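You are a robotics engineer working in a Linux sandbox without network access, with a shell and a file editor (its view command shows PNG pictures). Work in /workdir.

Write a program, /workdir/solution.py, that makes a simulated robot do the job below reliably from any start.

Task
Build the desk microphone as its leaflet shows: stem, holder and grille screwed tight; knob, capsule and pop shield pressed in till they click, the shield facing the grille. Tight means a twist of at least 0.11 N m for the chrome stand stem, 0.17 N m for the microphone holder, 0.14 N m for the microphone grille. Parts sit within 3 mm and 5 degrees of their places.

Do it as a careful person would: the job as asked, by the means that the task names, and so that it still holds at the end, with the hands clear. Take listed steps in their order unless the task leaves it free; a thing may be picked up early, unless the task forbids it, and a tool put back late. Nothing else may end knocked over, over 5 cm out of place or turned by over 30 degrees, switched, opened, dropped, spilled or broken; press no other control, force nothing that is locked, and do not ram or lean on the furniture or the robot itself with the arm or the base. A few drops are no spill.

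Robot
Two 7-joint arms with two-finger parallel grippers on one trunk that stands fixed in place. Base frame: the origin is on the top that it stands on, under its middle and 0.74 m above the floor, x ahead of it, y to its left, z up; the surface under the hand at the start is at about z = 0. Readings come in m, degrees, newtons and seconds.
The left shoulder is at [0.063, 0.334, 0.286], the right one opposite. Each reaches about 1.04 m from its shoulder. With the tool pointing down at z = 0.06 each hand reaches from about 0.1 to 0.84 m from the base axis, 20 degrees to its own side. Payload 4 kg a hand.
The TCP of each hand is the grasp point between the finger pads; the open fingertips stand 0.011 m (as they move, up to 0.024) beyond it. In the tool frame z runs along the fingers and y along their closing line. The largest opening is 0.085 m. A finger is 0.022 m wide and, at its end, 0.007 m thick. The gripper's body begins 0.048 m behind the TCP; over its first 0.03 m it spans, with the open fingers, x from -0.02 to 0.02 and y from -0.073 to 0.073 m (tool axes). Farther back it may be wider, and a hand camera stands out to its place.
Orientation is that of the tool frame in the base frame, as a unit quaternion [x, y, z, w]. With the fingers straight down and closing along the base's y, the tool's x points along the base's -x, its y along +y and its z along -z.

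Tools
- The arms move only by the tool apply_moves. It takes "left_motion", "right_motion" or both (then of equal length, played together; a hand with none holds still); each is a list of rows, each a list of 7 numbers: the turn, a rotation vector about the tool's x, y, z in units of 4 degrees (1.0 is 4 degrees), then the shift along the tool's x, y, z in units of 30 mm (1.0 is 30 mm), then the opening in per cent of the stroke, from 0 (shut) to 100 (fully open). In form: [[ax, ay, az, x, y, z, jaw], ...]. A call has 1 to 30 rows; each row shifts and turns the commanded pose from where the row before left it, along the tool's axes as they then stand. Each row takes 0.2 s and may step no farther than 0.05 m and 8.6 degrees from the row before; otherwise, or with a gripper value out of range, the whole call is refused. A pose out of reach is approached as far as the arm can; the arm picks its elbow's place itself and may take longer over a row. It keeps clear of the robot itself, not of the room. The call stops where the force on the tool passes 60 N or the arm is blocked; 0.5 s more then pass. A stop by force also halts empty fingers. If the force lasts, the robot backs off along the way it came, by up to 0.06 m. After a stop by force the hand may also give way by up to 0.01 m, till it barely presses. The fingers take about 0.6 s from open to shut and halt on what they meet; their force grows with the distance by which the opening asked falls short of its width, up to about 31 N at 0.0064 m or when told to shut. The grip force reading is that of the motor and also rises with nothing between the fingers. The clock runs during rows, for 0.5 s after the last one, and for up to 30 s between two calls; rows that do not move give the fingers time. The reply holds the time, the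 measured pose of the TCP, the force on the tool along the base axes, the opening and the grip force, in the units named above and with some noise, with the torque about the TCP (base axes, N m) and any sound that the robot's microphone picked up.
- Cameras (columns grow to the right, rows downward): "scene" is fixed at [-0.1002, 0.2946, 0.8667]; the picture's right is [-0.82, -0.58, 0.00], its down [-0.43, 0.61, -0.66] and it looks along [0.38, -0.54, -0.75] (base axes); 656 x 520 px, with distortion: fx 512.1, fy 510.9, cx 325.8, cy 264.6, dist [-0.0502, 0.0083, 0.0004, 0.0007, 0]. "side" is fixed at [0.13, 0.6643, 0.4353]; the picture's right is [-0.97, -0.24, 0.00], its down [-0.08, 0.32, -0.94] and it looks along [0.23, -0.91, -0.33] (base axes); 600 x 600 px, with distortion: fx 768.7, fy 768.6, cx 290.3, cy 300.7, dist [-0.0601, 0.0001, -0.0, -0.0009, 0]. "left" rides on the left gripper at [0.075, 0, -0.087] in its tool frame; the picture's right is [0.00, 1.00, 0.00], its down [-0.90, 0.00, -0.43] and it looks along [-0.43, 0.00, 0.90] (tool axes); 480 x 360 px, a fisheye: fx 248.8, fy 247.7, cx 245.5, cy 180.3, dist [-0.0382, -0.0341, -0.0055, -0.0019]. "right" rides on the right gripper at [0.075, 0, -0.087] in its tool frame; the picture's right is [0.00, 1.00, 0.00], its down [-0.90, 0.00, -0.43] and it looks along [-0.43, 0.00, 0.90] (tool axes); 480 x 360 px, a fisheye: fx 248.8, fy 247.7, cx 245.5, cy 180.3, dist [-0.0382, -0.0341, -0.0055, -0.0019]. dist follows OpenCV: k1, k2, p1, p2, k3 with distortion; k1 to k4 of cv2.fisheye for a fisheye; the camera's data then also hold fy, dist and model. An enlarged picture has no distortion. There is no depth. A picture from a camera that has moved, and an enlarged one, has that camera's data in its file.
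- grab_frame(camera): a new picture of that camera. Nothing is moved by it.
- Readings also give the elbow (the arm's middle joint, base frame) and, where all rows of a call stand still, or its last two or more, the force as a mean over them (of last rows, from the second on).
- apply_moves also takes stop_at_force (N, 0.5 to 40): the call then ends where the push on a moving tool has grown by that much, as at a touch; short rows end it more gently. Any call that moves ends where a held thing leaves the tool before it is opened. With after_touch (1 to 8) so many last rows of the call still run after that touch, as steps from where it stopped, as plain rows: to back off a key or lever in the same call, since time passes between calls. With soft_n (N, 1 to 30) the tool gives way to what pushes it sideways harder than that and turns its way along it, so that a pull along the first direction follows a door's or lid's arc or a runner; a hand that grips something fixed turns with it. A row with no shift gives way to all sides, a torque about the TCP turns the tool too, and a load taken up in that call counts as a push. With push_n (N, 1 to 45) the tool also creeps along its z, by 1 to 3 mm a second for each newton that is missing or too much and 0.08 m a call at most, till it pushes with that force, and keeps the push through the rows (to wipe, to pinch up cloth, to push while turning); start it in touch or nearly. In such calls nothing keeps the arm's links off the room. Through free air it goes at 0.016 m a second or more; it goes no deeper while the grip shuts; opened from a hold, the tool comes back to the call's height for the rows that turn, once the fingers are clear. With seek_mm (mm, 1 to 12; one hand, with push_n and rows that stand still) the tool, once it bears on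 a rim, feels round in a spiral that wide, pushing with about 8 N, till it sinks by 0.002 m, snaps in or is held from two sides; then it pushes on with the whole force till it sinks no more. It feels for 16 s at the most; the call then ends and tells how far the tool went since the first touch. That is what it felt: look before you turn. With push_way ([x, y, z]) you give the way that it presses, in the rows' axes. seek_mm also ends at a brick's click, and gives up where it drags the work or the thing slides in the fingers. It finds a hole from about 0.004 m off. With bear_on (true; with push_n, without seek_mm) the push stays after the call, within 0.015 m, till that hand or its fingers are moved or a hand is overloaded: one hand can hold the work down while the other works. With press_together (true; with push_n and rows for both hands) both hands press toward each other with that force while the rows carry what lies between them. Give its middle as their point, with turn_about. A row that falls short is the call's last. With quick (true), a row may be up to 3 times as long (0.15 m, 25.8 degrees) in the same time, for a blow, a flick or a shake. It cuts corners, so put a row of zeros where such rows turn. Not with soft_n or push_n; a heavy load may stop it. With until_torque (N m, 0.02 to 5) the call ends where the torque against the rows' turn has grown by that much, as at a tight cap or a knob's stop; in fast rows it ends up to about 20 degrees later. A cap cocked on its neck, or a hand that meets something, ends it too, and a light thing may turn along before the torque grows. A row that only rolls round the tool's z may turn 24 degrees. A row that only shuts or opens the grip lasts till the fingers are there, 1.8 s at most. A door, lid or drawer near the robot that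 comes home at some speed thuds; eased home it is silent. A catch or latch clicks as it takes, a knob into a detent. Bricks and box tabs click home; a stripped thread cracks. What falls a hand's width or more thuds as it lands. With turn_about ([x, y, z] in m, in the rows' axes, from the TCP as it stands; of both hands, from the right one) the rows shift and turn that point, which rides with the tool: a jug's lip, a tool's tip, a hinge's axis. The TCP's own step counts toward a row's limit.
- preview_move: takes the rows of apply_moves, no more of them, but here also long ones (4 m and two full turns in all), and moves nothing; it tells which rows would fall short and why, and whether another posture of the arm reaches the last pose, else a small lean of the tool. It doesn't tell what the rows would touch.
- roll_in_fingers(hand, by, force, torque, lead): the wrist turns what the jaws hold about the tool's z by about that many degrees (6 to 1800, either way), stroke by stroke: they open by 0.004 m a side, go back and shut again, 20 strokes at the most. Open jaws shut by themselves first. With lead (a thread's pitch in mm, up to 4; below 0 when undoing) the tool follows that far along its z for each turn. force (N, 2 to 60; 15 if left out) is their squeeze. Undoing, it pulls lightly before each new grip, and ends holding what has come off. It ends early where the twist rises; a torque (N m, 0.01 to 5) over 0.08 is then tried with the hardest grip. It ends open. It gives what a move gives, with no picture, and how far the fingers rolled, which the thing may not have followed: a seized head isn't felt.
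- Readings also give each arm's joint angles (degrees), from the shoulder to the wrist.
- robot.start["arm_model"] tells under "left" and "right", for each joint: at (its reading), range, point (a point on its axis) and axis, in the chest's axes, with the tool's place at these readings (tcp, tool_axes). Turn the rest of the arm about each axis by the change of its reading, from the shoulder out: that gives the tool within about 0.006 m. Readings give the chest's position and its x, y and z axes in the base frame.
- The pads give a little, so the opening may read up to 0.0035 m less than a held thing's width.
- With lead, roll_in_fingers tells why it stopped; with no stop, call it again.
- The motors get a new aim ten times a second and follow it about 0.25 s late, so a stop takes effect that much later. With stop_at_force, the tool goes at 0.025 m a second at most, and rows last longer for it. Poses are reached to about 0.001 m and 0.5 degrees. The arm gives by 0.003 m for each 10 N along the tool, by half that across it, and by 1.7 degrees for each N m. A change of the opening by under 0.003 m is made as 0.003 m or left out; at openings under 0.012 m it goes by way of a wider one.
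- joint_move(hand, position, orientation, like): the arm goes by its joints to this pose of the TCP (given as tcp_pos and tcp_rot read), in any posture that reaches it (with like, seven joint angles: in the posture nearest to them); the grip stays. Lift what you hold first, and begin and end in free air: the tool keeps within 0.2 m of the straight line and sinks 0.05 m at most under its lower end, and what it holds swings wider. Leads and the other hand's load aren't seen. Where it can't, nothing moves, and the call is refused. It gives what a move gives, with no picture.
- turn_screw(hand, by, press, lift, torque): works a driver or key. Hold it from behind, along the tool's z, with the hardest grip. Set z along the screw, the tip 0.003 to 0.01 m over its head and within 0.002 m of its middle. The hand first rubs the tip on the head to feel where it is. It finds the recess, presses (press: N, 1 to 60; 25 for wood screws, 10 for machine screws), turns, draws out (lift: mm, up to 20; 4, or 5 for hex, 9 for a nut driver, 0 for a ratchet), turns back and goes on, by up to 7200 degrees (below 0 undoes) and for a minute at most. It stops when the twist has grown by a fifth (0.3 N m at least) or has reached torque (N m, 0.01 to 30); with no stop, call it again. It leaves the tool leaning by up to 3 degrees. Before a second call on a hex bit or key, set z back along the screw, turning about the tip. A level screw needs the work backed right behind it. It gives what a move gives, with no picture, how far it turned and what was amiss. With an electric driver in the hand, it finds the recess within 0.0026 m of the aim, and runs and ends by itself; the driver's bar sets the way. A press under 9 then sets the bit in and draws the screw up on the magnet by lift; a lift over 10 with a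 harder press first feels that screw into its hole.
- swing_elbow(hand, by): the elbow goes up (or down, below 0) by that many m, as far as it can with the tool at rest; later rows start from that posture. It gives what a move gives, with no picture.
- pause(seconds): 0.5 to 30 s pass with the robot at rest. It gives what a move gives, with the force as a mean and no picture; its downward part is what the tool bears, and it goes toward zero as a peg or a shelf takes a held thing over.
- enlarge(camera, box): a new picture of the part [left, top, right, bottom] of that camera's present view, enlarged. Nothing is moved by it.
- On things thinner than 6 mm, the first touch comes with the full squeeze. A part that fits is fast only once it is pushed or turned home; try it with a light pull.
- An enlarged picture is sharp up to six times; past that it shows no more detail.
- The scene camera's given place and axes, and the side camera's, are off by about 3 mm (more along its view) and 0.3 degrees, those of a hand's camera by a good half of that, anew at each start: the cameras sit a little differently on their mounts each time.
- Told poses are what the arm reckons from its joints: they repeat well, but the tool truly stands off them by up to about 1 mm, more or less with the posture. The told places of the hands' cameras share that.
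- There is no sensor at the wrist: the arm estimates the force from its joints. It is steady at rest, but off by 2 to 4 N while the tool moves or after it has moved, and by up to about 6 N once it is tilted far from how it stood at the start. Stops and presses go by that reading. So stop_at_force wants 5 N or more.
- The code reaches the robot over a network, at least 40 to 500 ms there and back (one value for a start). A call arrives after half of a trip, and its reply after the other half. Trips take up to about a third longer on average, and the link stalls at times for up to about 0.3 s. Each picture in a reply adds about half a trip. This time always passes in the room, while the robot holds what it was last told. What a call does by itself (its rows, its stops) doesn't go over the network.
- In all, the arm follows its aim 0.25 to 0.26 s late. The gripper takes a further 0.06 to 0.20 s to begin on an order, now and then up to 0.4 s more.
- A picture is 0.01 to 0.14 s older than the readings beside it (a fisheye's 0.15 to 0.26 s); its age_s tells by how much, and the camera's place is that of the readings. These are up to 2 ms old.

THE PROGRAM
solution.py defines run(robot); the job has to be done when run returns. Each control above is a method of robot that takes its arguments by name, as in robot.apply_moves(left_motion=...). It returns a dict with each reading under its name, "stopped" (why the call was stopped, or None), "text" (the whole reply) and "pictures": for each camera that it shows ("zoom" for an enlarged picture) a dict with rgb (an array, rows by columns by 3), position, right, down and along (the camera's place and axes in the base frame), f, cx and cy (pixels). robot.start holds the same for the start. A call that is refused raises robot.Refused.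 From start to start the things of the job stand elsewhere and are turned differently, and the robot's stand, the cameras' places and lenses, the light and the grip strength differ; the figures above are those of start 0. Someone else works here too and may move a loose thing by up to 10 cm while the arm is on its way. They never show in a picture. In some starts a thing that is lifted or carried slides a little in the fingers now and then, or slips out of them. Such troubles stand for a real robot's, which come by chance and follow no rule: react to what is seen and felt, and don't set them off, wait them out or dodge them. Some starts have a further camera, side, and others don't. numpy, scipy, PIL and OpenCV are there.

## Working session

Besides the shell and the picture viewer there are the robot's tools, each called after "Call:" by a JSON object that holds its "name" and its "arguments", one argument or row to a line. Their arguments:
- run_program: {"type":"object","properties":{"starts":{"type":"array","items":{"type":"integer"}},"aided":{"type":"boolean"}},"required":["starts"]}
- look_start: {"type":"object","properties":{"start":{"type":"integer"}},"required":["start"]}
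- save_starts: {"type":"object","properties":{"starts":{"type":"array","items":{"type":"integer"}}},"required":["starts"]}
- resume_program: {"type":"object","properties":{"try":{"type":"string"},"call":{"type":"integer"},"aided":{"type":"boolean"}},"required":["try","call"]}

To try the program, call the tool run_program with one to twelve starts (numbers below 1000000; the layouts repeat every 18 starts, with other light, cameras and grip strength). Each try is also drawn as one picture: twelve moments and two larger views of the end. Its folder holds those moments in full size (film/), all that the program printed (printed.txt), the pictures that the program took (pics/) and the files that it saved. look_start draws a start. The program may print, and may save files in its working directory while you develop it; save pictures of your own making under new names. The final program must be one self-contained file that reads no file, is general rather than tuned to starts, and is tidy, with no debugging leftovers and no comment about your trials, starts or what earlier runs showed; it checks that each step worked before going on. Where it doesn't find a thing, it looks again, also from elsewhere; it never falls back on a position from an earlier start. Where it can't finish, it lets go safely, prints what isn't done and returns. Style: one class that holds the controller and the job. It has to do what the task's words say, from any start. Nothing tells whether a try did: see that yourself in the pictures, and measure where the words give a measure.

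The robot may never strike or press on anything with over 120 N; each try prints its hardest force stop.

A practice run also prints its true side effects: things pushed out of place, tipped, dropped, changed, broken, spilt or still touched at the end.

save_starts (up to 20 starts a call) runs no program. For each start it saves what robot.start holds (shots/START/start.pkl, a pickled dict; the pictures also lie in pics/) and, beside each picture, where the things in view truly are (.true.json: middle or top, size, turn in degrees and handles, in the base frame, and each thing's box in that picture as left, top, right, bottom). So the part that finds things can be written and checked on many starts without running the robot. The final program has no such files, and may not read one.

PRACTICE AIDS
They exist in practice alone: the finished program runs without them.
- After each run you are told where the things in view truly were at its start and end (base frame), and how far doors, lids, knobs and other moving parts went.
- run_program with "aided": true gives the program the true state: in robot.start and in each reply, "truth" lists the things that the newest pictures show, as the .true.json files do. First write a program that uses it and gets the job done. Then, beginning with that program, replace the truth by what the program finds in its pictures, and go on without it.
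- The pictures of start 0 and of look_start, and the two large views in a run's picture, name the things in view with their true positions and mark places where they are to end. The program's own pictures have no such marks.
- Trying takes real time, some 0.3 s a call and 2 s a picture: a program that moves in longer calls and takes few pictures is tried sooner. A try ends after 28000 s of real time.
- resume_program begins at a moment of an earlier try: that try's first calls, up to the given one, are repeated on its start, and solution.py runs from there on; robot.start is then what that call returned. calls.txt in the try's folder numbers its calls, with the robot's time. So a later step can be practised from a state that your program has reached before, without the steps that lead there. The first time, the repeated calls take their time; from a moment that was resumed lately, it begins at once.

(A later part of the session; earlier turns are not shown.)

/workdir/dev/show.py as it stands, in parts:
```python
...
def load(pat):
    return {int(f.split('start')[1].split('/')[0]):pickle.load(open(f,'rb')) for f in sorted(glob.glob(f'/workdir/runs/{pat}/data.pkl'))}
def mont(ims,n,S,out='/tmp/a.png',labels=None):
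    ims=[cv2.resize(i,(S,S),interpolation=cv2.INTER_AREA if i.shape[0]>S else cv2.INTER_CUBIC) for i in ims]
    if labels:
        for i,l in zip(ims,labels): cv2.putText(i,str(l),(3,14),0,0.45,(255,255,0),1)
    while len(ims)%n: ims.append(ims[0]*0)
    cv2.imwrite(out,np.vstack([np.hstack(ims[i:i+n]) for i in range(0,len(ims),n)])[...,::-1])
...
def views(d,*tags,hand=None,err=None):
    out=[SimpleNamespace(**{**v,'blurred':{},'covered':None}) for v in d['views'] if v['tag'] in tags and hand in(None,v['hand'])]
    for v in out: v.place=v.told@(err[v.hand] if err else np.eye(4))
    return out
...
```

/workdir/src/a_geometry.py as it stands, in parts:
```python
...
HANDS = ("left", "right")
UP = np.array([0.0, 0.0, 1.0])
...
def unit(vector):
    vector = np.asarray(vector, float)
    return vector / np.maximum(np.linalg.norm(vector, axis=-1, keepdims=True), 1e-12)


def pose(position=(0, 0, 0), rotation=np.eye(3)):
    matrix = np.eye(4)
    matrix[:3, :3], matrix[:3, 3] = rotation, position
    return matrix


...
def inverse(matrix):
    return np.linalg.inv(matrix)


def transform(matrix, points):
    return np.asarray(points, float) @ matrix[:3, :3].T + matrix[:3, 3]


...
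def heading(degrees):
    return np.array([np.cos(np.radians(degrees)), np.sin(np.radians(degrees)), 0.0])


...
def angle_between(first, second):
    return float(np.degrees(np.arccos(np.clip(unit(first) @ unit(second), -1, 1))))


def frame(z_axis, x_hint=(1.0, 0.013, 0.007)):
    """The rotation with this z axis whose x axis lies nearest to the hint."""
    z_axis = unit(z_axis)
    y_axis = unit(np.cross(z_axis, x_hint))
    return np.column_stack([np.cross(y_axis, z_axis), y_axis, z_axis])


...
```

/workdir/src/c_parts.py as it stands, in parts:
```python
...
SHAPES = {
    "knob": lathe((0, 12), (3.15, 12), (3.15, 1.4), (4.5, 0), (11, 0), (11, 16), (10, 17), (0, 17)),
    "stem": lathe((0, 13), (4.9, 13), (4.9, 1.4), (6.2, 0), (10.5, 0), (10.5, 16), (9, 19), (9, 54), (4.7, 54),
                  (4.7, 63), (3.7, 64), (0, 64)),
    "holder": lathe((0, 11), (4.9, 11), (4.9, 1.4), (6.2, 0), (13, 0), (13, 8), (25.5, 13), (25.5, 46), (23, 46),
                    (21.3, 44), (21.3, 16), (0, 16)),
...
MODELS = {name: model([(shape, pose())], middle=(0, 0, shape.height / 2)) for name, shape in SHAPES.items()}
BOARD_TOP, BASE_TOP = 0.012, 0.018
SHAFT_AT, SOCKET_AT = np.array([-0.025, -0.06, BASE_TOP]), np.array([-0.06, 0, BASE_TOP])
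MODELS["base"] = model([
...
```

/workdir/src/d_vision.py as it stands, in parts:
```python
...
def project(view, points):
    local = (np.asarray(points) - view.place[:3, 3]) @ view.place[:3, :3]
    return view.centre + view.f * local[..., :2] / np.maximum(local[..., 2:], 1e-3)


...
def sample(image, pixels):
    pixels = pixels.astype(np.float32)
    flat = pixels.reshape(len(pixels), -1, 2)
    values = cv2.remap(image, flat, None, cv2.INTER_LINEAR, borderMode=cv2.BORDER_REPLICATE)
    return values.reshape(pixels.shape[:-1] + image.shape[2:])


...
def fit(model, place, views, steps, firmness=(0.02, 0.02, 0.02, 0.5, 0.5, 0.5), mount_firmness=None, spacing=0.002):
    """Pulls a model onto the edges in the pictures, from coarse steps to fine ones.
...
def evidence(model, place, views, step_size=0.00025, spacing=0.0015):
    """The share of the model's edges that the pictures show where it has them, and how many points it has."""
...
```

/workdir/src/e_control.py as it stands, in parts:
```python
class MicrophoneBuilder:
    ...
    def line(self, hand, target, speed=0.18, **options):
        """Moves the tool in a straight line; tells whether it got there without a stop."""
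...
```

```bash
cd /workdir && cat src/e_control.py dev/collect.py dev/show.py dev/build.py
```

```text
class MicrophoneBuilder:
    """Drives both arms and their cameras, and does the job with them."""

    def __init__(self, robot):
        self.robot = robot
        self.state = dict(robot.start)
        chest = pose(self.state["chest position"], frame(self.state["chest axes"][2], self.state["chest axes"][0]))
        self.arms = {hand: arm_chain(self.state["arm_model"][hand], chest) for hand in HANDS}
        self.lenses = {hand: robot.start["pictures"][hand] for hand in HANDS}
        self.mount_error = {hand: np.eye(4) for hand in HANDS}
        self.aim = {hand: self.tool(hand) for hand in HANDS}
        self.jaws = {hand: FULL_OPENING for hand in HANDS}
        self.load = {hand: None for hand in HANDS}
        self.things = {}
        self.settled = True

    # ------------------------------------------------------------ readings and plain moves

    def call(self, control, **arguments):
        reply = getattr(self.robot, control)(**arguments)
        self.state.update(reply)
        if control not in ("enlarge", "preview_move"):
            self.settled = control == "pause"
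        return reply

    def tool(self, hand):
        return pose(self.state[hand + "_tcp_pos"], Rotation.from_quat(self.state[hand + "_tcp_rot"]).as_matrix())

    def joints(self, hand):
        return np.array(self.state[hand + "_joint angles"], float)

    def width(self, hand):
        return self.state[hand + "_gripper_width"]

    def settle(self):
        if not self.settled:
            self.call("pause", seconds=0.5)

    def row(self, hand, swing=(0, 0, 0), shift=(0, 0, 0)):
        opening = float(np.clip(100 * self.jaws[hand] / FULL_OPENING, 0, 100))
        return [float(a) / 4 for a in swing] + [float(s) / 0.03 for s in shift] + [opening]

    def rows_to(self, hand, target, speed):
        start = self.aim[hand]
        distance, angle = gap(start, target)
        swing = np.degrees(Rotation.from_matrix(start[:3, :3].T @ target[:3, :3]).as_rotvec())
        largest_turn = 20 if np.hypot(*swing[:2]) < 1e-6 and distance < 1e-6 else 8
        count = int(np.ceil(max(distance / (0.2 * speed), angle / largest_turn, 1)))
        step = (target[:3, 3] - start[:3, 3]) / count
        return [self.row(hand, swing / count, step @ blend(start, target, k / count)[:3, :3]) for k in range(count)]

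    def line(self, hand, target, speed=0.18, **options):
        """Moves the tool in a straight line; tells whether it got there without a stop."""
        rows = self.rows_to(hand, target, speed)
        start = self.aim[hand]
        for first in range(0, len(rows), 30):
            if self.call("apply_moves", **{hand + "_motion": rows[first:first + 30]}, **options)["stopped"]:
                way = target[:3, 3] - start[:3, 3]
                share = (self.tool(hand)[:3, 3] - start[:3, 3]) @ way / max(way @ way, 1e-12)
                self.aim[hand] = blend(start, target, np.clip(share, 0, 1)) if way @ way > 1e-6 else self.tool(hand)
                return False
        distance, angle = gap(self.tool(hand), target)
        arrived = distance < 0.008 and angle < 3
        self.aim[hand] = target if arrived else self.tool(hand)
        return arrived

    def roll(self, hand, degrees):
        """Turns the tool about its own axis, by any angle."""
        parts = int(abs(degrees) // 170) + 1
        return all(self.line(hand, self.aim[hand] @ pose(rotation=turn(UP, degrees / parts))) for _ in range(parts))

    def set_jaws(self, hand, opening):
        self.jaws[hand] = opening
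        self.call("apply_moves", **{hand + "_motion": [self.row(hand)]})

    # ------------------------------------------------------------ planned moves

    def obstacles(self, hand, ignore=()):
        """Distance functions of everything that this hand has to keep clear of."""
        found = [box(pose(), (-1, -2, -1), (2, 2, 0)), cylinder((0, 0, 0), (0, 0, 0.075), 0.052),
                 box(pose(), (-0.12, -0.032, 0.07), (0.072, 0.032, 0.11)), cylinder((0, 0, 0.1), (-0.27, 0, 1.1), 0.03)]
        for side, arm in self.arms.items():
            found.append(cylinder(arm.point[0] * [1, 1, 0], arm.point[0] * [1, 1, 0] + 0.34 * UP, 0.052))
            if side != hand:
                points = forward(arm, self.joints(side)[None])[1][0]
                found += [cylinder(points[1], points[3] + 0.05 * unit(points[3] - points[1]), 0.065),
                          cylinder(points[3], points[5] + 0.05 * unit(points[5] - points[3]), 0.06),
                          box(self.tool(side), (-0.06, -0.075, -0.36), (0.105, 0.075, -0.03)),
                          box(self.tool(side), (-0.012, -0.057, -0.03), (0.012, 0.057, 0.024))]
        for name, place in self.things.items():
            if name not in ignore:
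                found += solids(name, place)
        return found

    def envelope(self, hand, *openings):
        """Spheres in the tool frame round the hand and what it carries."""
        spheres = hand_spheres(*(openings or [self.width(hand)]))
        if self.load[hand]:
            spheres = np.vstack([spheres, part_spheres(self.load[hand].name, self.load[hand].place)])
        return spheres

    def room(self, hand, joints, spheres, obstacles):
        """The least room round the hand and round the limbs, for rows of joint angles."""
        tools, points, _ = forward(self.arms[hand], joints)
        centres = carried_by(tools, spheres)
        limbs, radii = limb_spheres(points)
        own = np.linalg.norm(centres[:, :len(palm_spheres()), None] - limbs[:, None, :4], axis=-1)
        own = (own - spheres[:len(palm_spheres()), 3, None] - radii[:4]).min((1, 2))
        return clearance(centres, spheres[:, 3], obstacles), np.minimum(clearance(limbs, radii, obstacles), own)

    def raised(self, hand, joints, heights):
        """The postures that these lead to when the tool goes straight up to the heights, and which are sound."""
        arm = self.arms[hand]
        targets = forward(arm, joints)[0]
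        rise = np.maximum(heights - targets[:, 2, 3], 0)
        sound = np.ones(len(joints), bool)
        stages = int(np.ceil(rise.max() / 0.05))
        for _ in range(stages):
            targets[:, 2, 3] += rise / stages
            before = joints
            joints, reached = solve_joints(arm, targets, joints, 5)
            sound &= reached & (np.abs(joints - before).max(1) < 30) & np.isfinite(strain(arm, joints))
        return joints, sound

    def best_postures(self, hand, tools):
        """For each tool pose the least awkward posture that keeps the limbs clear, and its cost."""
        arm = self.arms[hand]
        joints, reached = postures(arm, tools)
        cost = np.where(reached, strain(arm, joints), np.inf)
        cost += 0.004 * np.abs(joints - self.joints(hand)).max(-1)
        usable = np.isfinite(cost)
        if usable.any():
            limbs = self.room(hand, joints[usable], palm_spheres(), self.obstacles(hand))[1]
            cost[usable] += np.where(limbs > 0.015, np.clip(0.05 - limbs, 0, None) * 30, np.inf)
        best = cost.argmin(1)
        return joints[np.arange(len(tools)), best], cost[np.arange(len(tools)), best]

    def route(self, hand, start, goal):
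        """Postures to pass between two: straight up, over by the joints with room to spare, and straight down."""
        obstacles, spheres = self.obstacles(hand), self.envelope(hand)
        ends = np.array([start, goal])
        lowest = forward(self.arms[hand], ends)[0][:, 2, 3].min()
        heights = [lowest] + [h for h in (0.14, 0.19, 0.25, 0.32, 0.4, 0.48) if h > lowest + 0.02]
        options = []
        for height in heights:
            tops, sound = self.raised(hand, ends, height)
            if sound.all():
                options.append(list(tops))
        for first, last in options[::-1][:3]:
            for fold in ([0, -15, 0, 0, 0, 0, 0], [0, -25, 0, 15, 0, 0, 0], [0, -10, 0, -15, 0, 0, 0]):
                options.append([first, (first + last) / 2 + fold, last])
            options.append([first, np.array([first[0], 5, 0, 85, 0, 90, first[6]]),
                            np.array([last[0], 5, 0, 85, 0, 90, last[6]]), last])
        at_hand, at_limbs = self.room(hand, ends, spheres, obstacles)
        wanted = min(0.012, at_limbs.min() - 0.003)
        for corners in options:
            path = np.vstack([np.linspace(a, b, int(np.abs(b - a).max() / 3) + 2) for a, b in zip(corners, corners[1:])])
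            at_hand, at_limbs = self.room(hand, path, spheres, obstacles)
            if at_hand.min() > 0.025 and at_limbs.min() > wanted:
                return corners
        return None

    def swing_to(self, hand, goal):
        """Goes by the joints, in hops short enough for the tool to stay near the straight line."""
        arm, start = self.arms[hand], self.joints(hand)
        for hops in range(1, 7):
            path = forward(arm, np.linspace(start, goal, 10 * hops + 1))[0][:, :3, 3]
            pieces = [path[10 * k:10 * k + 11] for k in range(hops)]
            if all(np.linalg.norm(piece - np.linspace(piece[0], piece[-1], 11), axis=1).max() < 0.1
                   and piece[:, 2].min() > piece[[0, -1], 2].min() - 0.03 for piece in pieces):
                break
        for joints in np.linspace(start, goal, hops + 1)[1:]:
            target = forward(arm, joints[None])[0][0]
            try:
                reply = self.call("joint_move", hand=hand, position=target[:3, 3].tolist(), like=joints.tolist(),
                                  orientation=Rotation.from_matrix(target[:3, :3]).as_quat().tolist())
            except self.robot.Refused:
                return False
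            self.aim[hand] = self.tool(hand) if reply["stopped"] else target
            if reply["stopped"]:
                return False
        return True

    def travel(self, hand, target, joints):
        """Takes the tool to a pose in the given posture, over everything in the way."""
        corners = self.route(hand, self.joints(hand), joints)
        if corners is None:
            return False
        rise = forward(self.arms[hand], np.array([self.joints(hand), corners[0]]))[0][:, 2, 3]
        if rise[1] - rise[0] > 0.003 and not self.line(hand, shifted(self.aim[hand], (rise[1] - rise[0]) * UP)):
            return False
        if not all(self.swing_to(hand, corner) for corner in corners[1:]):
            return False
        return gap(self.aim[hand], target) < (0.0002, 0) or self.line(hand, target)

    def reach(self, hand, tools, costs=0.0, margin=0.02):
        """Takes the tool to the cheapest of these poses that it can get to; tells which, or None."""
        tools, spheres = np.array(tools), self.envelope(hand)
        joints, cost = self.best_postures(hand, tools)
        free = clearance(carried_by(tools, spheres), spheres[:, 3], self.obstacles(hand)) > margin
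        cost = np.where(free, cost + costs, np.inf)
        for index in np.argsort(cost)[:6]:
            if np.isfinite(cost[index]) and self.travel(hand, tools[index], joints[index]):
                return index
        return None

    def park(self, hand):
        """Puts a hand out to its own side, where it is in nobody's way."""
        side = np.sign(self.arms[hand].point[0, 1])
        if self.tool(hand)[1, 3] * side > 0.58 and self.tool(hand)[2, 3] > 0.35:
            return True
        places = [pose((0.2, side * 0.66, 0.4), pointing_down(a)) for a in range(0, 360, 30)]
        return self.reach(hand, places) is not None

    # ------------------------------------------------------------ pictures

    def camera(self, hand):
        return self.tool(hand) @ CAMERA_MOUNT @ self.mount_error[hand]

    def shoot(self, hand, point, radius):
        """An enlarged picture of the ball round a point, or None if the camera does not face it."""
        self.settle()
        lens = self.lenses[hand]
        local = transform(inverse(self.camera(hand)), point)
        if angle_between(local, UP) > 55:
            return None
        centre = lens_pixel(lens, local)
        half = max(lens["f"] * np.arctan(radius / np.linalg.norm(local)), 36)
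        size = np.array(lens["rgb"].shape[1::-1])
        low, high = np.clip(centre - half, 0, size), np.clip(centre + half, 0, size)
        if (high - low).min() < 20:
            return None
        picture = self.call("enlarge", camera=hand, box=[int(v) for v in (*low, *high)])["pictures"]["zoom"]
        told = pose(picture["position"], frame(picture["along"], picture["right"]))
        return SimpleNamespace(rgb=picture["rgb"], f=picture["f"], centre=np.array([picture["cx"], picture["cy"]]),
                               told=told, place=told @ self.mount_error[hand], tool=told @ inverse(CAMERA_MOUNT),
                               opening=self.width(hand), hand=hand, blurred={}, covered=None)


import pickle, json, time
def truth_things(b, truth):
    T={t['name'].split()[-1]:t for t in truth if 'size' in t}
    for n,t in T.items():
        c=np.array(t['centre']); R=turn(UP,t['yaw']+90)
        if n=='board': b.things[n]=pose(c*[1,1,0],R); b.things['wall']=pose([c[0]+0.4,0,0])
        elif n=='base': b.things[n]=pose(c*[1,1,0]+0.012*UP,R)
        elif n=='leaflet': b.things[n]=pose(c*[1,1,0]-0.0965*R[:,0],R)
        elif n=='shield': b.things[n]=pose(c*[1,1,0]+0.012*UP,R)
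        else:
            P=pose(c); P[3,3]=np.hypot(t['size'][0],t['size'][2])/2; b.things['ball'+n]=P
    return T
def run(robot):
    b=MicrophoneBuilder(robot); T=truth_things(b,robot.start['truth']); D=[]
    print(sorted(T))
    def keep(tag,v):
        if v is not None: D.append(dict(vars(v),tag=tag))
    base=b.things['base'][:3,3]
    for h,ys in (('left',(0.33,0.08)),('right',(-0.17,-0.42))):
        other='right' if h=='left' else 'left'
        print('park',b.park(other))
        for y in ys:
            k=b.reach(h,[pose((0.34,y,0.44),pointing_down(0))]); print('station',y,k,b.joints(h),b.state['time'])
            for x in (0.17,0.42):
                for dy in (-0.12,0.12): keep('survey',b.shoot(h,np.array([x,y+dy,0]),0.17))
        k=b.reach(h,[pose(base+[0,0,0.16],pointing_down(a)) for a in range(0,360,10)],np.zeros(36))
        q=b.joints(h); tool=b.aim[h]
        for j7 in (-120,0,120):
            b.roll(h,(j7-b.joints(h)[6])*(1 if h=='left' else -1)); print(b.joints(h))
            keep('base',b.shoot(h,base+0.02*UP,0.1)); keep('stud',b.shoot(h,base+[-0.025,-0.025,0.025],0.05))
        for n,t in T.items():
            if n in('board','base','leaflet'): continue
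            c=np.array(t['centre'])
            mine='left' if c[1]>-0.1 else 'right'
            if mine!=h: continue
            hs=(0.11,0.15,0.2,0.25,0.3)
            tools=[pose(c+[0,0,z+(0.1 if n=='shield' else 0)],pointing_down(a)) for z in hs for a in range(0,360,30)]
            k=b.reach(h,tools,np.repeat(hs,12)*20,margin=0.03); print(n,k,b.joints(h),b.state['time'])
            if k is None: continue
            q=b.joints(h)
            for j7 in ((-120,0,120) if q[6]<0 else (120,0,-120)):
                q[6]=j7
                path=np.linspace(b.joints(h),q,20)
                if b.room(h,path,b.envelope(h),b.obstacles(h))[0].min()<0.015: print('skip'); continue
                b.roll(h,(j7-b.joints(h)[6])*(1 if h=='left' else -1)); keep(n,b.shoot(h,c,0.12 if n=='shield' else np.hypot(t['size'][0],t['size'][2])/2+0.012))
    pickle.dump(dict(views=D,truth=T),open('data.pkl','wb'))
import pickle, numpy as np, cv2, glob
def load(pat):
    return {int(f.split('start')[1].split('/')[0]):pickle.load(open(f,'rb')) for f in sorted(glob.glob(f'/workdir/runs/{pat}/data.pkl'))}
def mont(ims,n,S,out='/tmp/a.png',labels=None):
    ims=[cv2.resize(i,(S,S),interpolation=cv2.INTER_AREA if i.shape[0]>S else cv2.INTER_CUBIC) for i in ims]
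    if labels:
        for i,l in zip(ims,labels): cv2.putText(i,str(l),(3,14),0,0.45,(255,255,0),1)
    while len(ims)%n: ims.append(ims[0]*0)
    cv2.imwrite(out,np.vstack([np.hstack(ims[i:i+n]) for i in range(0,len(ims),n)])[...,::-1])
def src():
    g={}
    exec(compile(''.join(open(f).read() for f in sorted(glob.glob('/workdir/src/[a-y]_*.py'))),'src','exec'),g); return g
globals().update({k:v for k,v in src().items() if not k.startswith('__')})
np.set_printoptions(precision=3,suppress=True,linewidth=170)
def views(d,*tags,hand=None,err=None):
    out=[SimpleNamespace(**{**v,'blurred':{},'covered':None}) for v in d['views'] if v['tag'] in tags and hand in(None,v['hand'])]
    for v in out: v.place=v.told@(err[v.hand] if err else np.eye(4))
    return out
def draw(v,m,place,S=1,spacing=0.001,col=(0,255,0),im=None,crop=None):
    if im is None: im=cv2.resize(v.rgb,None,fx=S,fy=S,interpolation=cv2.INTER_CUBIC)
    P,u,n=outline(m,place,v,spacing)
    for p in (u+0.5)*S-0.5: cv2.circle(im,tuple(np.round(p*16).astype(int)),10,col,-1,cv2.LINE_AA,4)
    if crop:
        c=(project(v,transform(place,m.middle))*S).astype(int); h=int(crop/pixel_size(v,place[:3,3])*S)
        im=cv2.getRectSubPix(im,(2*h,2*h),(float(c[0]),float(c[1])))
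    return im
import sys,glob
src=''.join(open(f).read() for f in sorted(glob.glob('/workdir/src/[a-y]_*.py')))
tail=open(sys.argv[1]).read() if len(sys.argv)>1 else open('/workdir/src/z_run.py').read()
open('/workdir/solution.py','w').write(src+tail)
```

View /workdir/start0/pics/000_scene.png

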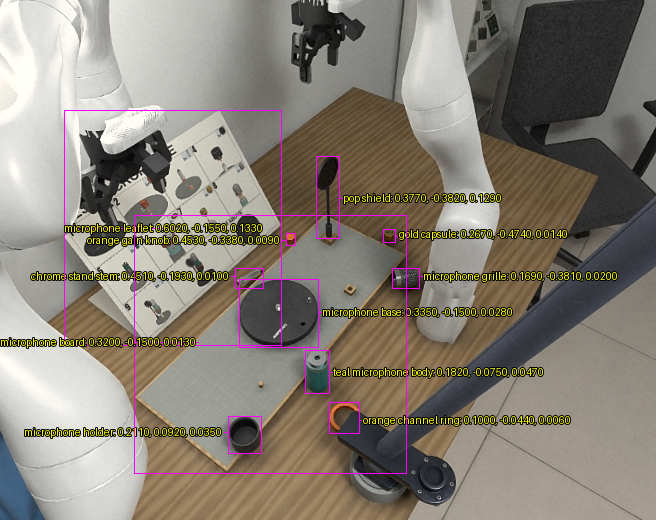

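```bash
cd /workdir && ls runs/00[2345]*/ | head -80; cat > /tmp/t1.py <<'E'
import sys; sys.path.insert(0,'/workdir/dev')
from show import *
D=load('007*')
for s,d in D.items():
    from collections import Counter
    print(s,Counter(v['tag'] for v in d['views']))
ims=[];lab=[]
for n in ('knob','stem','holder','body','ring','capsule','grille','shield'):
    for s,d in D.items():
        v=views(d,n)
        ims.append(v[0].rgb.copy() if v else np.zeros((480,480,3),np.uint8)); lab.append(f'{n}{s}')
mont(ims,8,200,labels=lab)
E
python3 /tmp/t1.py
```

```text
runs/002_start10/:
calls.txt
film
film.png
pics
printed.txt
solution.py
z0.png
z1.png
z2.png
z3.png
z4.png

runs/003_start10/:
calls.txt
film
film.png
pics
printed.txt
solution.py

runs/004_start10/:
base_a.pkl
base_a.png
base_b.pkl
base_b.png
body_64.5.pkl
body_64.5.png
calls.txt
capsule_30.pkl
capsule_30.png
capsule_64.5.pkl
capsule_64.5.png
film
film.png
full1.pkl
full1.png
full2.pkl
full2.png
grille_64.5.pkl
grille_64.5.png
hand_l.pkl
hand_l.png
hand_l2.pkl
hand_l2.png
hand_r.pkl
hand_r.png
holder_30.pkl
holder_30.png
holder_64.5.pkl
holder_64.5.png
knob_35.pkl
knob_35.png
knob_64.5.pkl
knob_64.5.png
pics
printed.txt
shaft_a.pkl
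shaft_a.png
shaft_b.pkl
shaft_b.png
solution.py
stem_64.5.pkl
stem_64.5.png
stud_a.pkl
stud_a.png
stud_b.pkl
stud_b.png

runs/005_start0/:
cal10.pkl
cal10.png
cal11.pkl
cal11.png
cal12.pkl
cal12.png
cal13.pkl
cal13.png
cal14.pkl
cal14.png
0 Counter({'survey': 16, 'base': 6, 'stud': 6, 'holder': 3, 'stem': 3, 'capsule': 3, 'shield': 3, 'body': 2, 'grille': 1, 'knob': 1})
1 Counter({'survey': 16, 'base': 6, 'stud': 6, 'body': 3, 'ring': 3, 'stem': 3, 'holder': 3, 'knob': 3, 'shield': 3, 'grille': 2})
10 Counter({'survey': 16, 'base': 6, 'stud': 6, 'holder': 3, 'stem': 3, 'capsule': 3, 'shield': 3, 'body': 2, 'ring': 1, 'grille': 1})
2 Counter({'survey': 16, 'base': 6, 'stud': 6, 'body': 3, 'ring': 3, 'holder': 3, 'shield': 3, 'stem': 1, 'capsule': 1, 'grille': 1, 'knob': 1})
4 Counter({'survey': 16, 'base': 6, 'stud': 6, 'body': 3, 'ring': 3, 'stem': 3, 'holder': 3, 'grille': 3, 'knob': 3, 'shield': 3, 'capsule': 1})
7 Counter({'survey': 16, 'base': 6, 'stud': 6, 'body': 3, 'ring': 3, 'stem': 3, 'holder': 3, 'capsule': 3})
```

View /tmp/a.png

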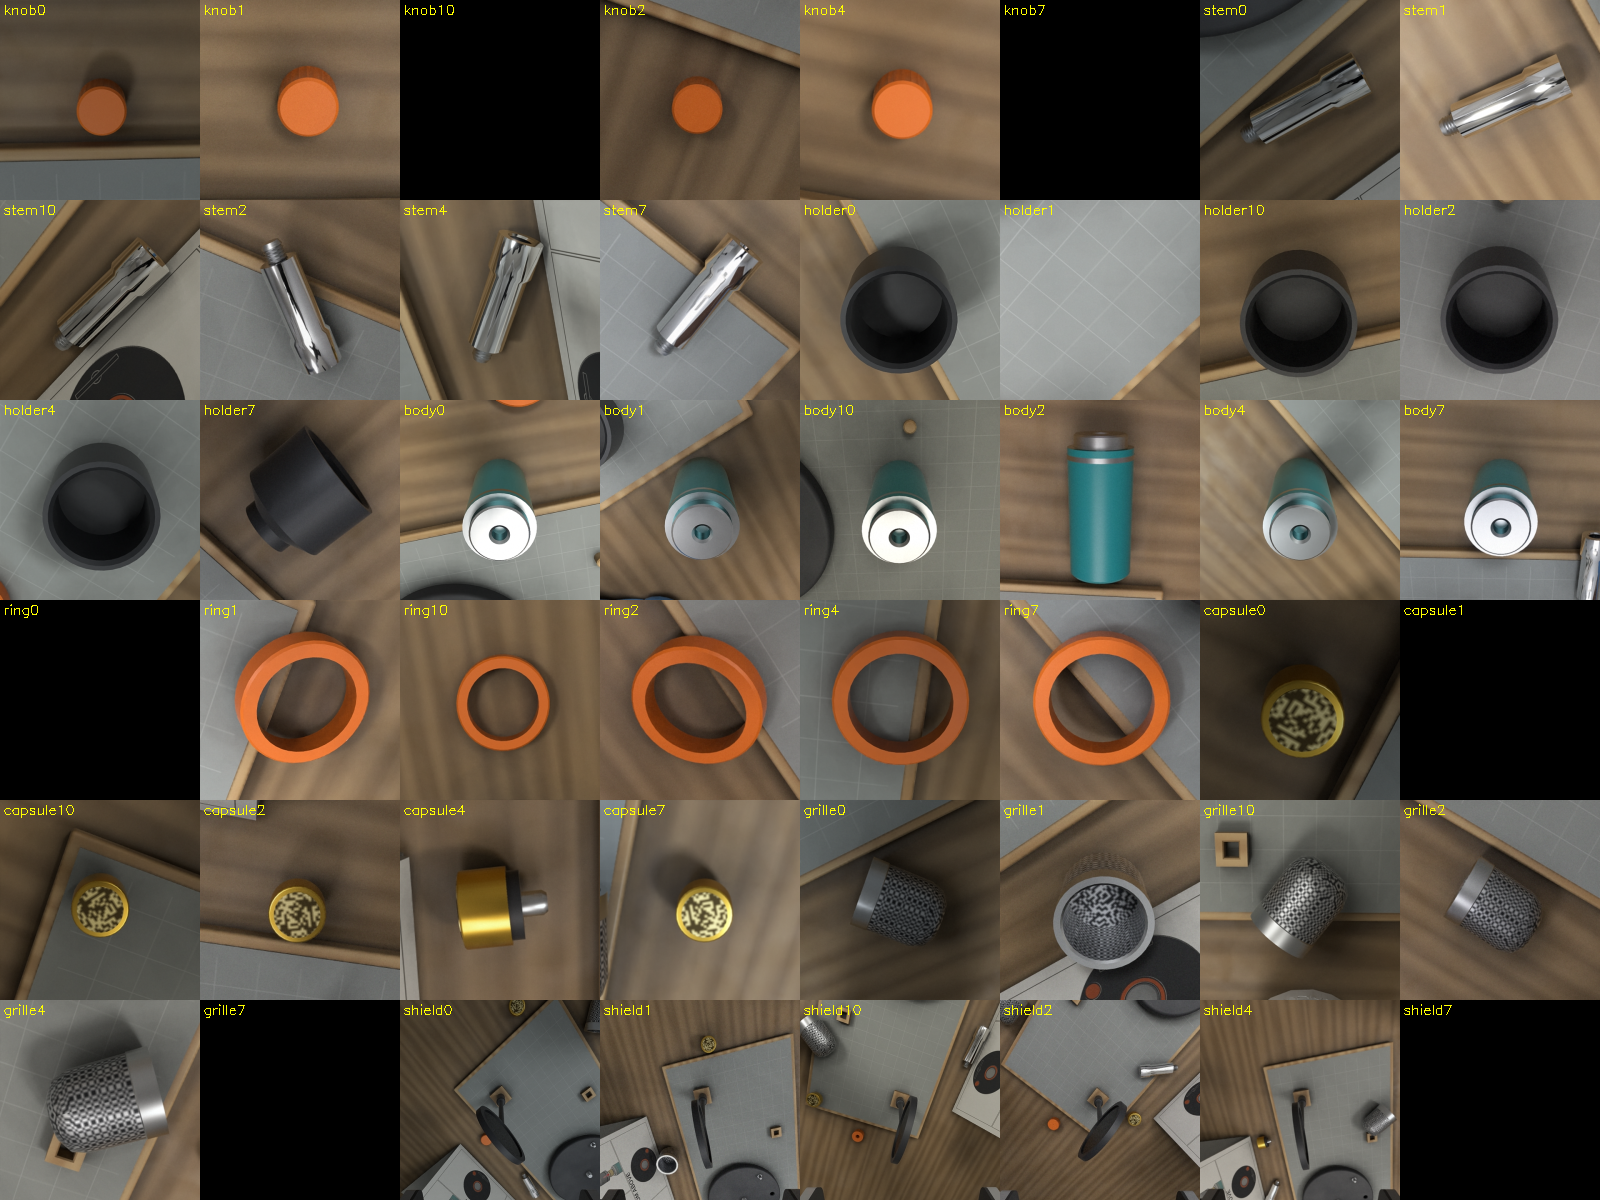

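```bash
cd /workdir && python3 -c "
import cv2,glob
for f in sorted(glob.glob('runs/00[23]*/z*.png')+glob.glob('runs/003*/pics/*.png')): print(f,cv2.imread(f).shape)
import numpy as np
ims=[cv2.imread(f'runs/002_start10/z{i}.png') for i in range(5)]
ims=[cv2.resize(i,(640,640)) for i in ims]+[np.zeros((640,640,3),np.uint8)]
cv2.imwrite('/tmp/a.png',np.vstack([np.hstack(ims[:3]),np.hstack(ims[3:])]))
"
```

```text
runs/002_start10/z0.png (521, 656, 3)
runs/002_start10/z1.png (521, 656, 3)
runs/002_start10/z2.png (521, 656, 3)
runs/002_start10/z3.png (521, 656, 3)
runs/002_start10/z4.png (521, 656, 3)
runs/003_start10/pics/000_left.png (360, 480, 3)
runs/003_start10/pics/000_right.png (360, 480, 3)
runs/003_start10/pics/000_scene.png (520, 656, 3)
runs/003_start10/pics/000_side.png (600, 600, 3)
runs/003_start10/pics/005_left.png (360, 480, 3)
runs/003_start10/pics/011_left.png (360, 480, 3)
runs/003_start10/pics/012_zoom.png (480, 480, 3)
runs/003_start10/pics/013_zoom.png (480, 480, 3)
runs/003_start10/pics/014_zoom.png (480, 480, 3)
runs/003_start10/pics/015_zoom.png (480, 480, 3)
```

View /tmp/a.png

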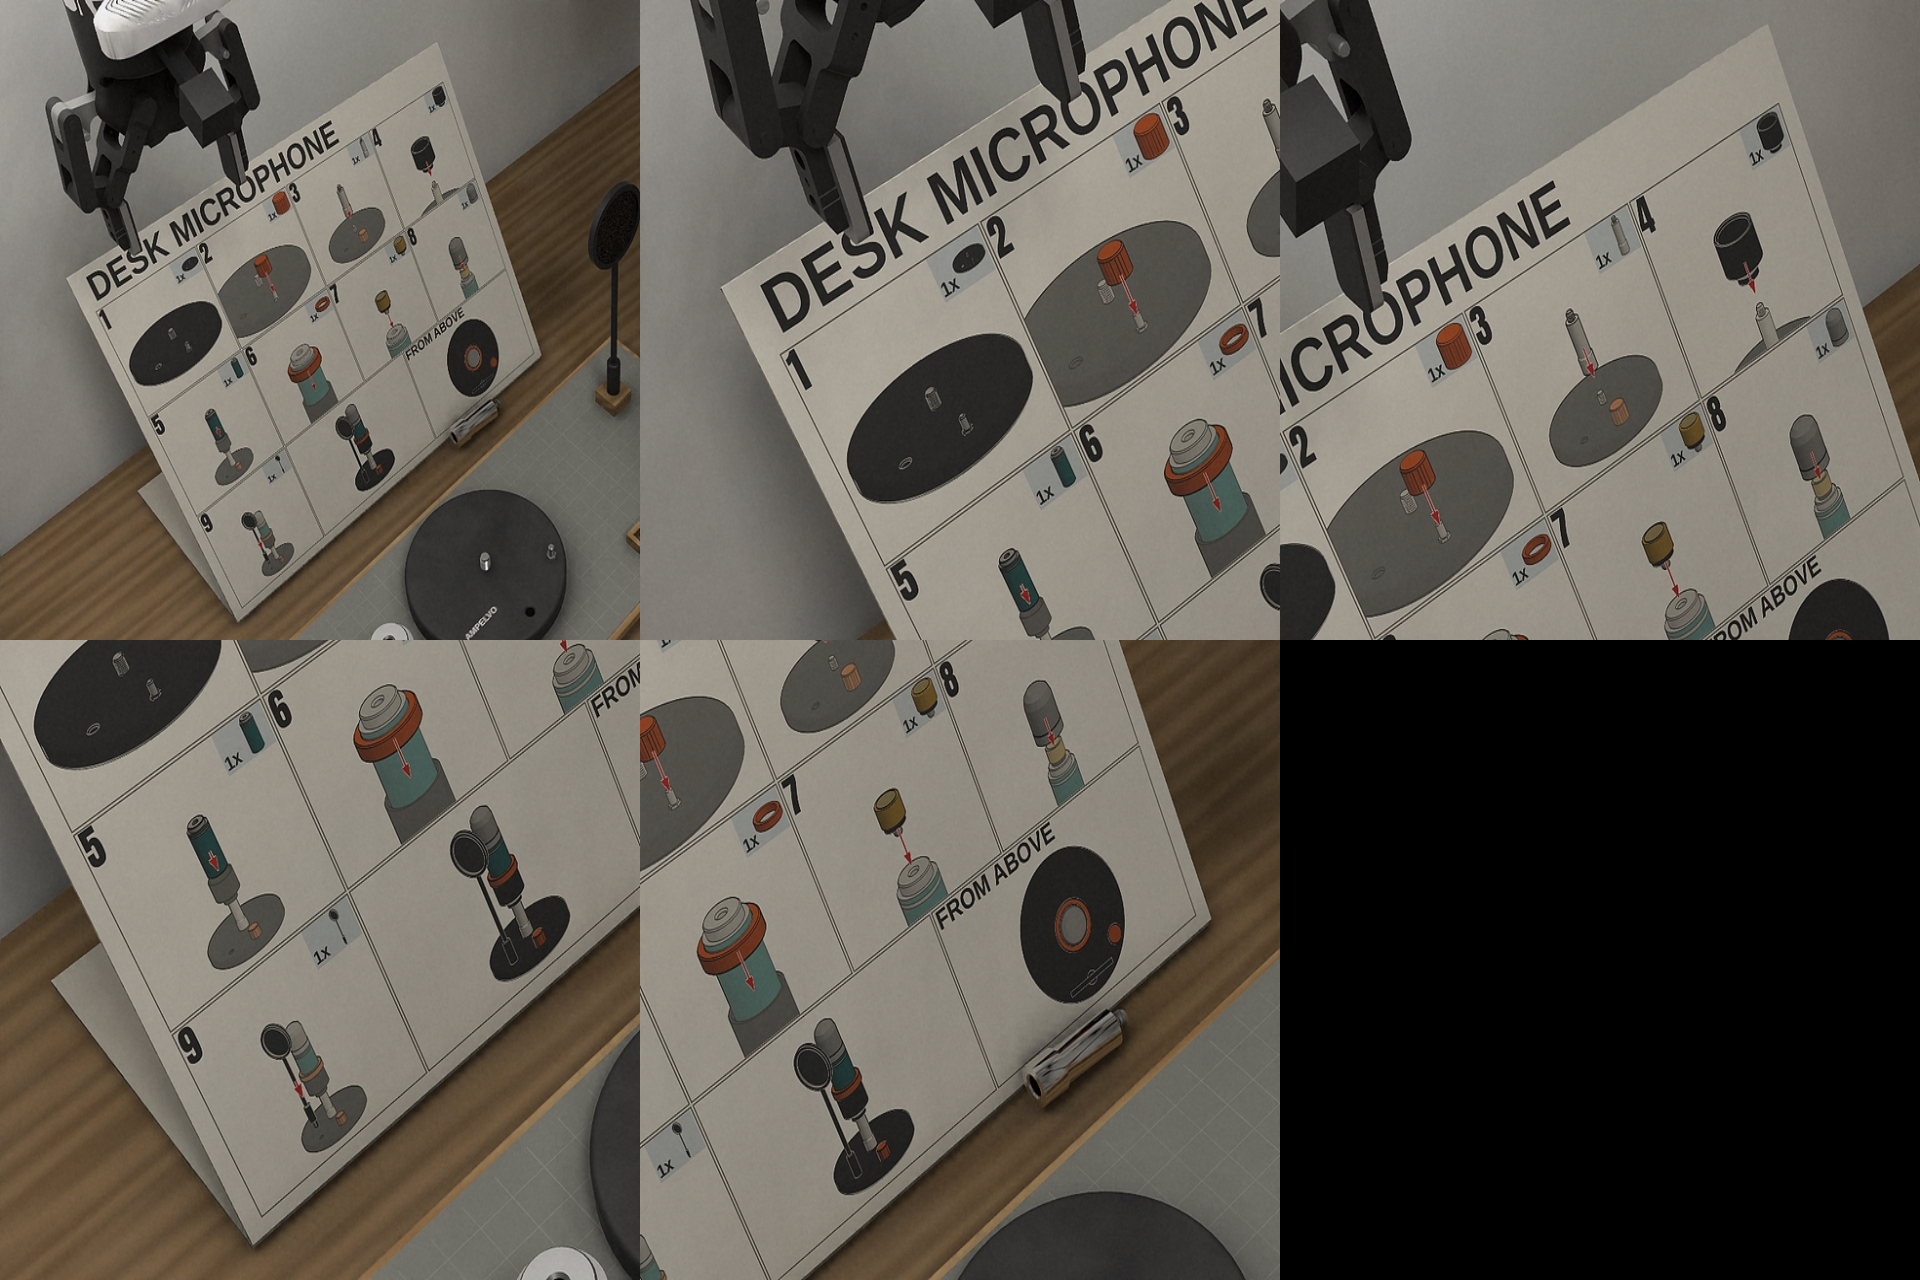

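```bash
cd /workdir && sed -i 's/np.array(\[-0.025, -0.06, BASE_TOP\]), np.array(\[-0.06, 0, BASE_TOP\])/np.array([-0.037, -0.053, BASE_TOP]), np.array([-0.0615, 0, BASE_TOP])/' src/c_parts.py && cat > /tmp/t2.py <<'E'
import sys,time; sys.path.insert(0,'/workdir/dev')
from show import *
D=load('007*'); out={}
ST=[0.001,0.0005,0.0003,0.0002,0.00015,0.00015]
for s,d in D.items():
    T=d['truth']; c=np.array(T['base']['centre']); err={}; P={}
    for h in HANDS:
        V=views(d,'base','stud',hand=h)
        P['base',h]=fit(MODELS['base'],pose(c*[1,1,0]+0.012*UP),V,ST,(0.003,0.003,0.0003,0.001,0.001,0.05),(0.002,)*3+(0.004,)*3)
        err[h]=inverse(V[0].told)@V[0].place
    for n in SHAPES:
        V=views(d,n,err=err)
        if not V or (s,n)==(1,'holder'): continue
        c=np.array(T[n]['centre']); t=T[n].get('tilt',0); best=(-1,)
        for a in (range(0,360,15) if 5<t<175 else [0]):
            R=frame(np.cos(np.radians(t))*UP+np.sin(np.radians(t))*heading(a))
            p=fit(MODELS[n],pose(c-R@MODELS[n].middle,R),V,[0.0006,0.0004,0.0003,0.0002],(0.002,0.002,0.002,0.1,0.1,1e-4))
            e=evidence(MODELS[n],p,V)[0]
            if e>best[0]: best=(e,p)
        P[n]=best[1]; print(s,n,len(V),round(best[0],2),(transform(P[n],MODELS[n].middle)-c)*1000,t,round(angle_between(P[n][:3,2],UP),1))
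    out[s]=(err,P)
pickle.dump(out,open('/tmp/init.pkl','wb'))
E
time python3 /tmp/t2.py
```

```text
0 knob 1 0.86 [-0.409 -0.251  0.106] 0 0.1
0 stem 3 0.38 [-0.208 -0.965 -3.023] 91 89.4
0 holder 3 0.9 [ 0.412  0.878 -0.174] 0 0.1
0 body 2 0.47 [ 0.522  0.647 -0.842] 0 0.2
0 capsule 3 0.41 [-0.233 -0.327 -1.049] 0 4.0
0 grille 1 0.73 [-0.988  0.378 -6.701] 90 89.9
1 knob 3 0.32 [ 0.111 -0.289 -2.804] 0 4.9
1 stem 3 0.3 [-0.259  0.266 -4.113] 91 86.3
1 body 3 0.47 [1.142 0.051 1.165] 0 0.2
1 ring 3 0.74 [0.955 0.233 0.306] 20 20.6
1 grille 2 0.34 [ 1.759 -0.984 -3.706] 180 179.2
10 stem 3 0.55 [ 0.444 -0.702 -1.129] 91 91.2
10 holder 3 0.66 [-0.49   0.07   0.055] 0 0.3
10 body 2 0.46 [-0.649  0.528 -0.516] 0 0.2
10 ring 1 0.55 [ 0.026 -0.705  0.678] 0 12.7
10 capsule 3 0.34 [ 0.081 -2.082 -0.442] 0 10.2
10 grille 1 0.43 [-2.214 -0.143 -8.761] 89 91.8
2 knob 1 0.86 [-0.396 -0.06  -0.511] 0 0.3
2 stem 1 0.39 [-2.795 -1.963 -8.59 ] 90 101.4
2 holder 3 0.75 [-1.368 -0.649 -0.056] 0 0.4
2 body 3 0.53 [-2.63  -0.443  1.003] 90 90.3
2 ring 3 0.8 [-1.543 -0.104  0.002] 19 19.8
2 capsule 1 0.47 [-4.853 -1.767 -3.495] 0 15.1
2 grille 1 0.7 [-3.025 -3.031 -7.27 ] 90 88.1
4 knob 3 0.67 [-1.38  -0.002  1.186] 0 0.4
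4 stem 3 0.42 [-1.297 -0.508 -2.346] 90 92.1
4 holder 3 0.84 [-1.329  0.303 -0.123] 0 0.1
4 body 3 0.53 [-1.357  0.671 -0.166] 0 0.2
4 ring 3 0.85 [-1.432  0.191 -0.258] 0 0.2
4 capsule 1 0.85 [-1.327 -0.815  3.481] 90 88.9
4 grille 3 0.5 [-1.843 -0.047  0.343] 90 90.0
7 stem 3 0.35 [ 1.781 -1.177 -4.363] 90 84.8
7 holder 3 0.73 [ 0.485 -0.118 -0.678] 90 90.4
7 body 3 0.49 [ 0.577 -0.743 -1.102] 0 0.1
7 ring 3 0.81 [ 0.221 -0.938 -0.949] 0 0.3
7 capsule 3 0.41 [-0.677 -0.367 -0.762] 0 4.0
real	0m11.260s
user	0m10.873s
sys	0m0.497s
```

```bash
cd /workdir && cat > /tmp/t3.py <<'E'
import sys,time; sys.path.insert(0,'/workdir/dev')
from show import *
D=load('007*'); I=pickle.load(open('/tmp/init.pkl','rb'))
# rectified side profiles of lying parts on a mm grid
def rect(s,n,k,K=12):
    err,P=I[s]; v=views(D[s],n,err=err)[k]; p=P[n].copy(); c=np.array(D[s]['truth'][n]['centre'])
    ax=unit(p[:3,2]*[1,1,0]); sh=SHAPES[n]; w=unit(np.cross(ax,v.place[:3,3]-c))
    zz,rr=np.meshgrid(np.arange(-sh.height*500-5,sh.height*500+5,1/K),np.arange(-sh.radius*1000-4,sh.radius*1000+4,1/K))
    X=c+zz[...,None]*ax/1000+rr[...,None]*w/1000
    im=sample(v.rgb,project(v,X)); im=np.clip((im/255.)**0.7*280,0,255).astype(np.uint8)
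    q=np.vstack([sh.profile,sh.profile[::-1]*[-1,1]])*1000
    cv2.polylines(im,[np.round(np.c_[q[:,1]+5,q[:,0]+sh.radius*1000+4]*K).astype(np.int32)],True,(0,255,0),1)
    for z in range(0,int(sh.height*1000)+1,5): cv2.line(im,((z+5)*K,0),((z+5)*K,12),(255,255,0),1); cv2.putText(im,str(z),((z+5)*K,25),0,0.4,(255,255,0))
    print(s,n,k,angle_between(ax,v.place[:3,3]-c),np.linalg.norm(v.place[:3,3]-c))
    return im
ims=[[rect(1,'stem',0),rect(10,'stem',1)],[rect(2,'body',0),rect(4,'capsule',0)],[rect(7,'holder',0),rect(2,'grille',0)]]
H=[max(i.shape[0] for i in r) for r in ims]; o=np.zeros((sum(H),1800,3),np.uint8); y=0
for r,h in zip(ims,H):
    x=0
    for i in r: o[y:y+i.shape[0],x:x+i.shape[1]]=i; x+=i.shape[1]
    y+=h
cv2.imwrite('/tmp/a.png',o[...,::-1])
E
python3 /tmp/t3.py
```

```text
1 stem 0 97.23935984834222 0.24827358075985104
10 stem 1 108.56007385547248 0.20780656373095618
2 body 0 75.38915333374864 0.29541256993604575
4 capsule 0 92.39577625615273 0.21089922107218215
7 holder 0 78.85614340551645 0.24641156478280593
2 grille 0 95.59467950213403 0.3907391257563915
```

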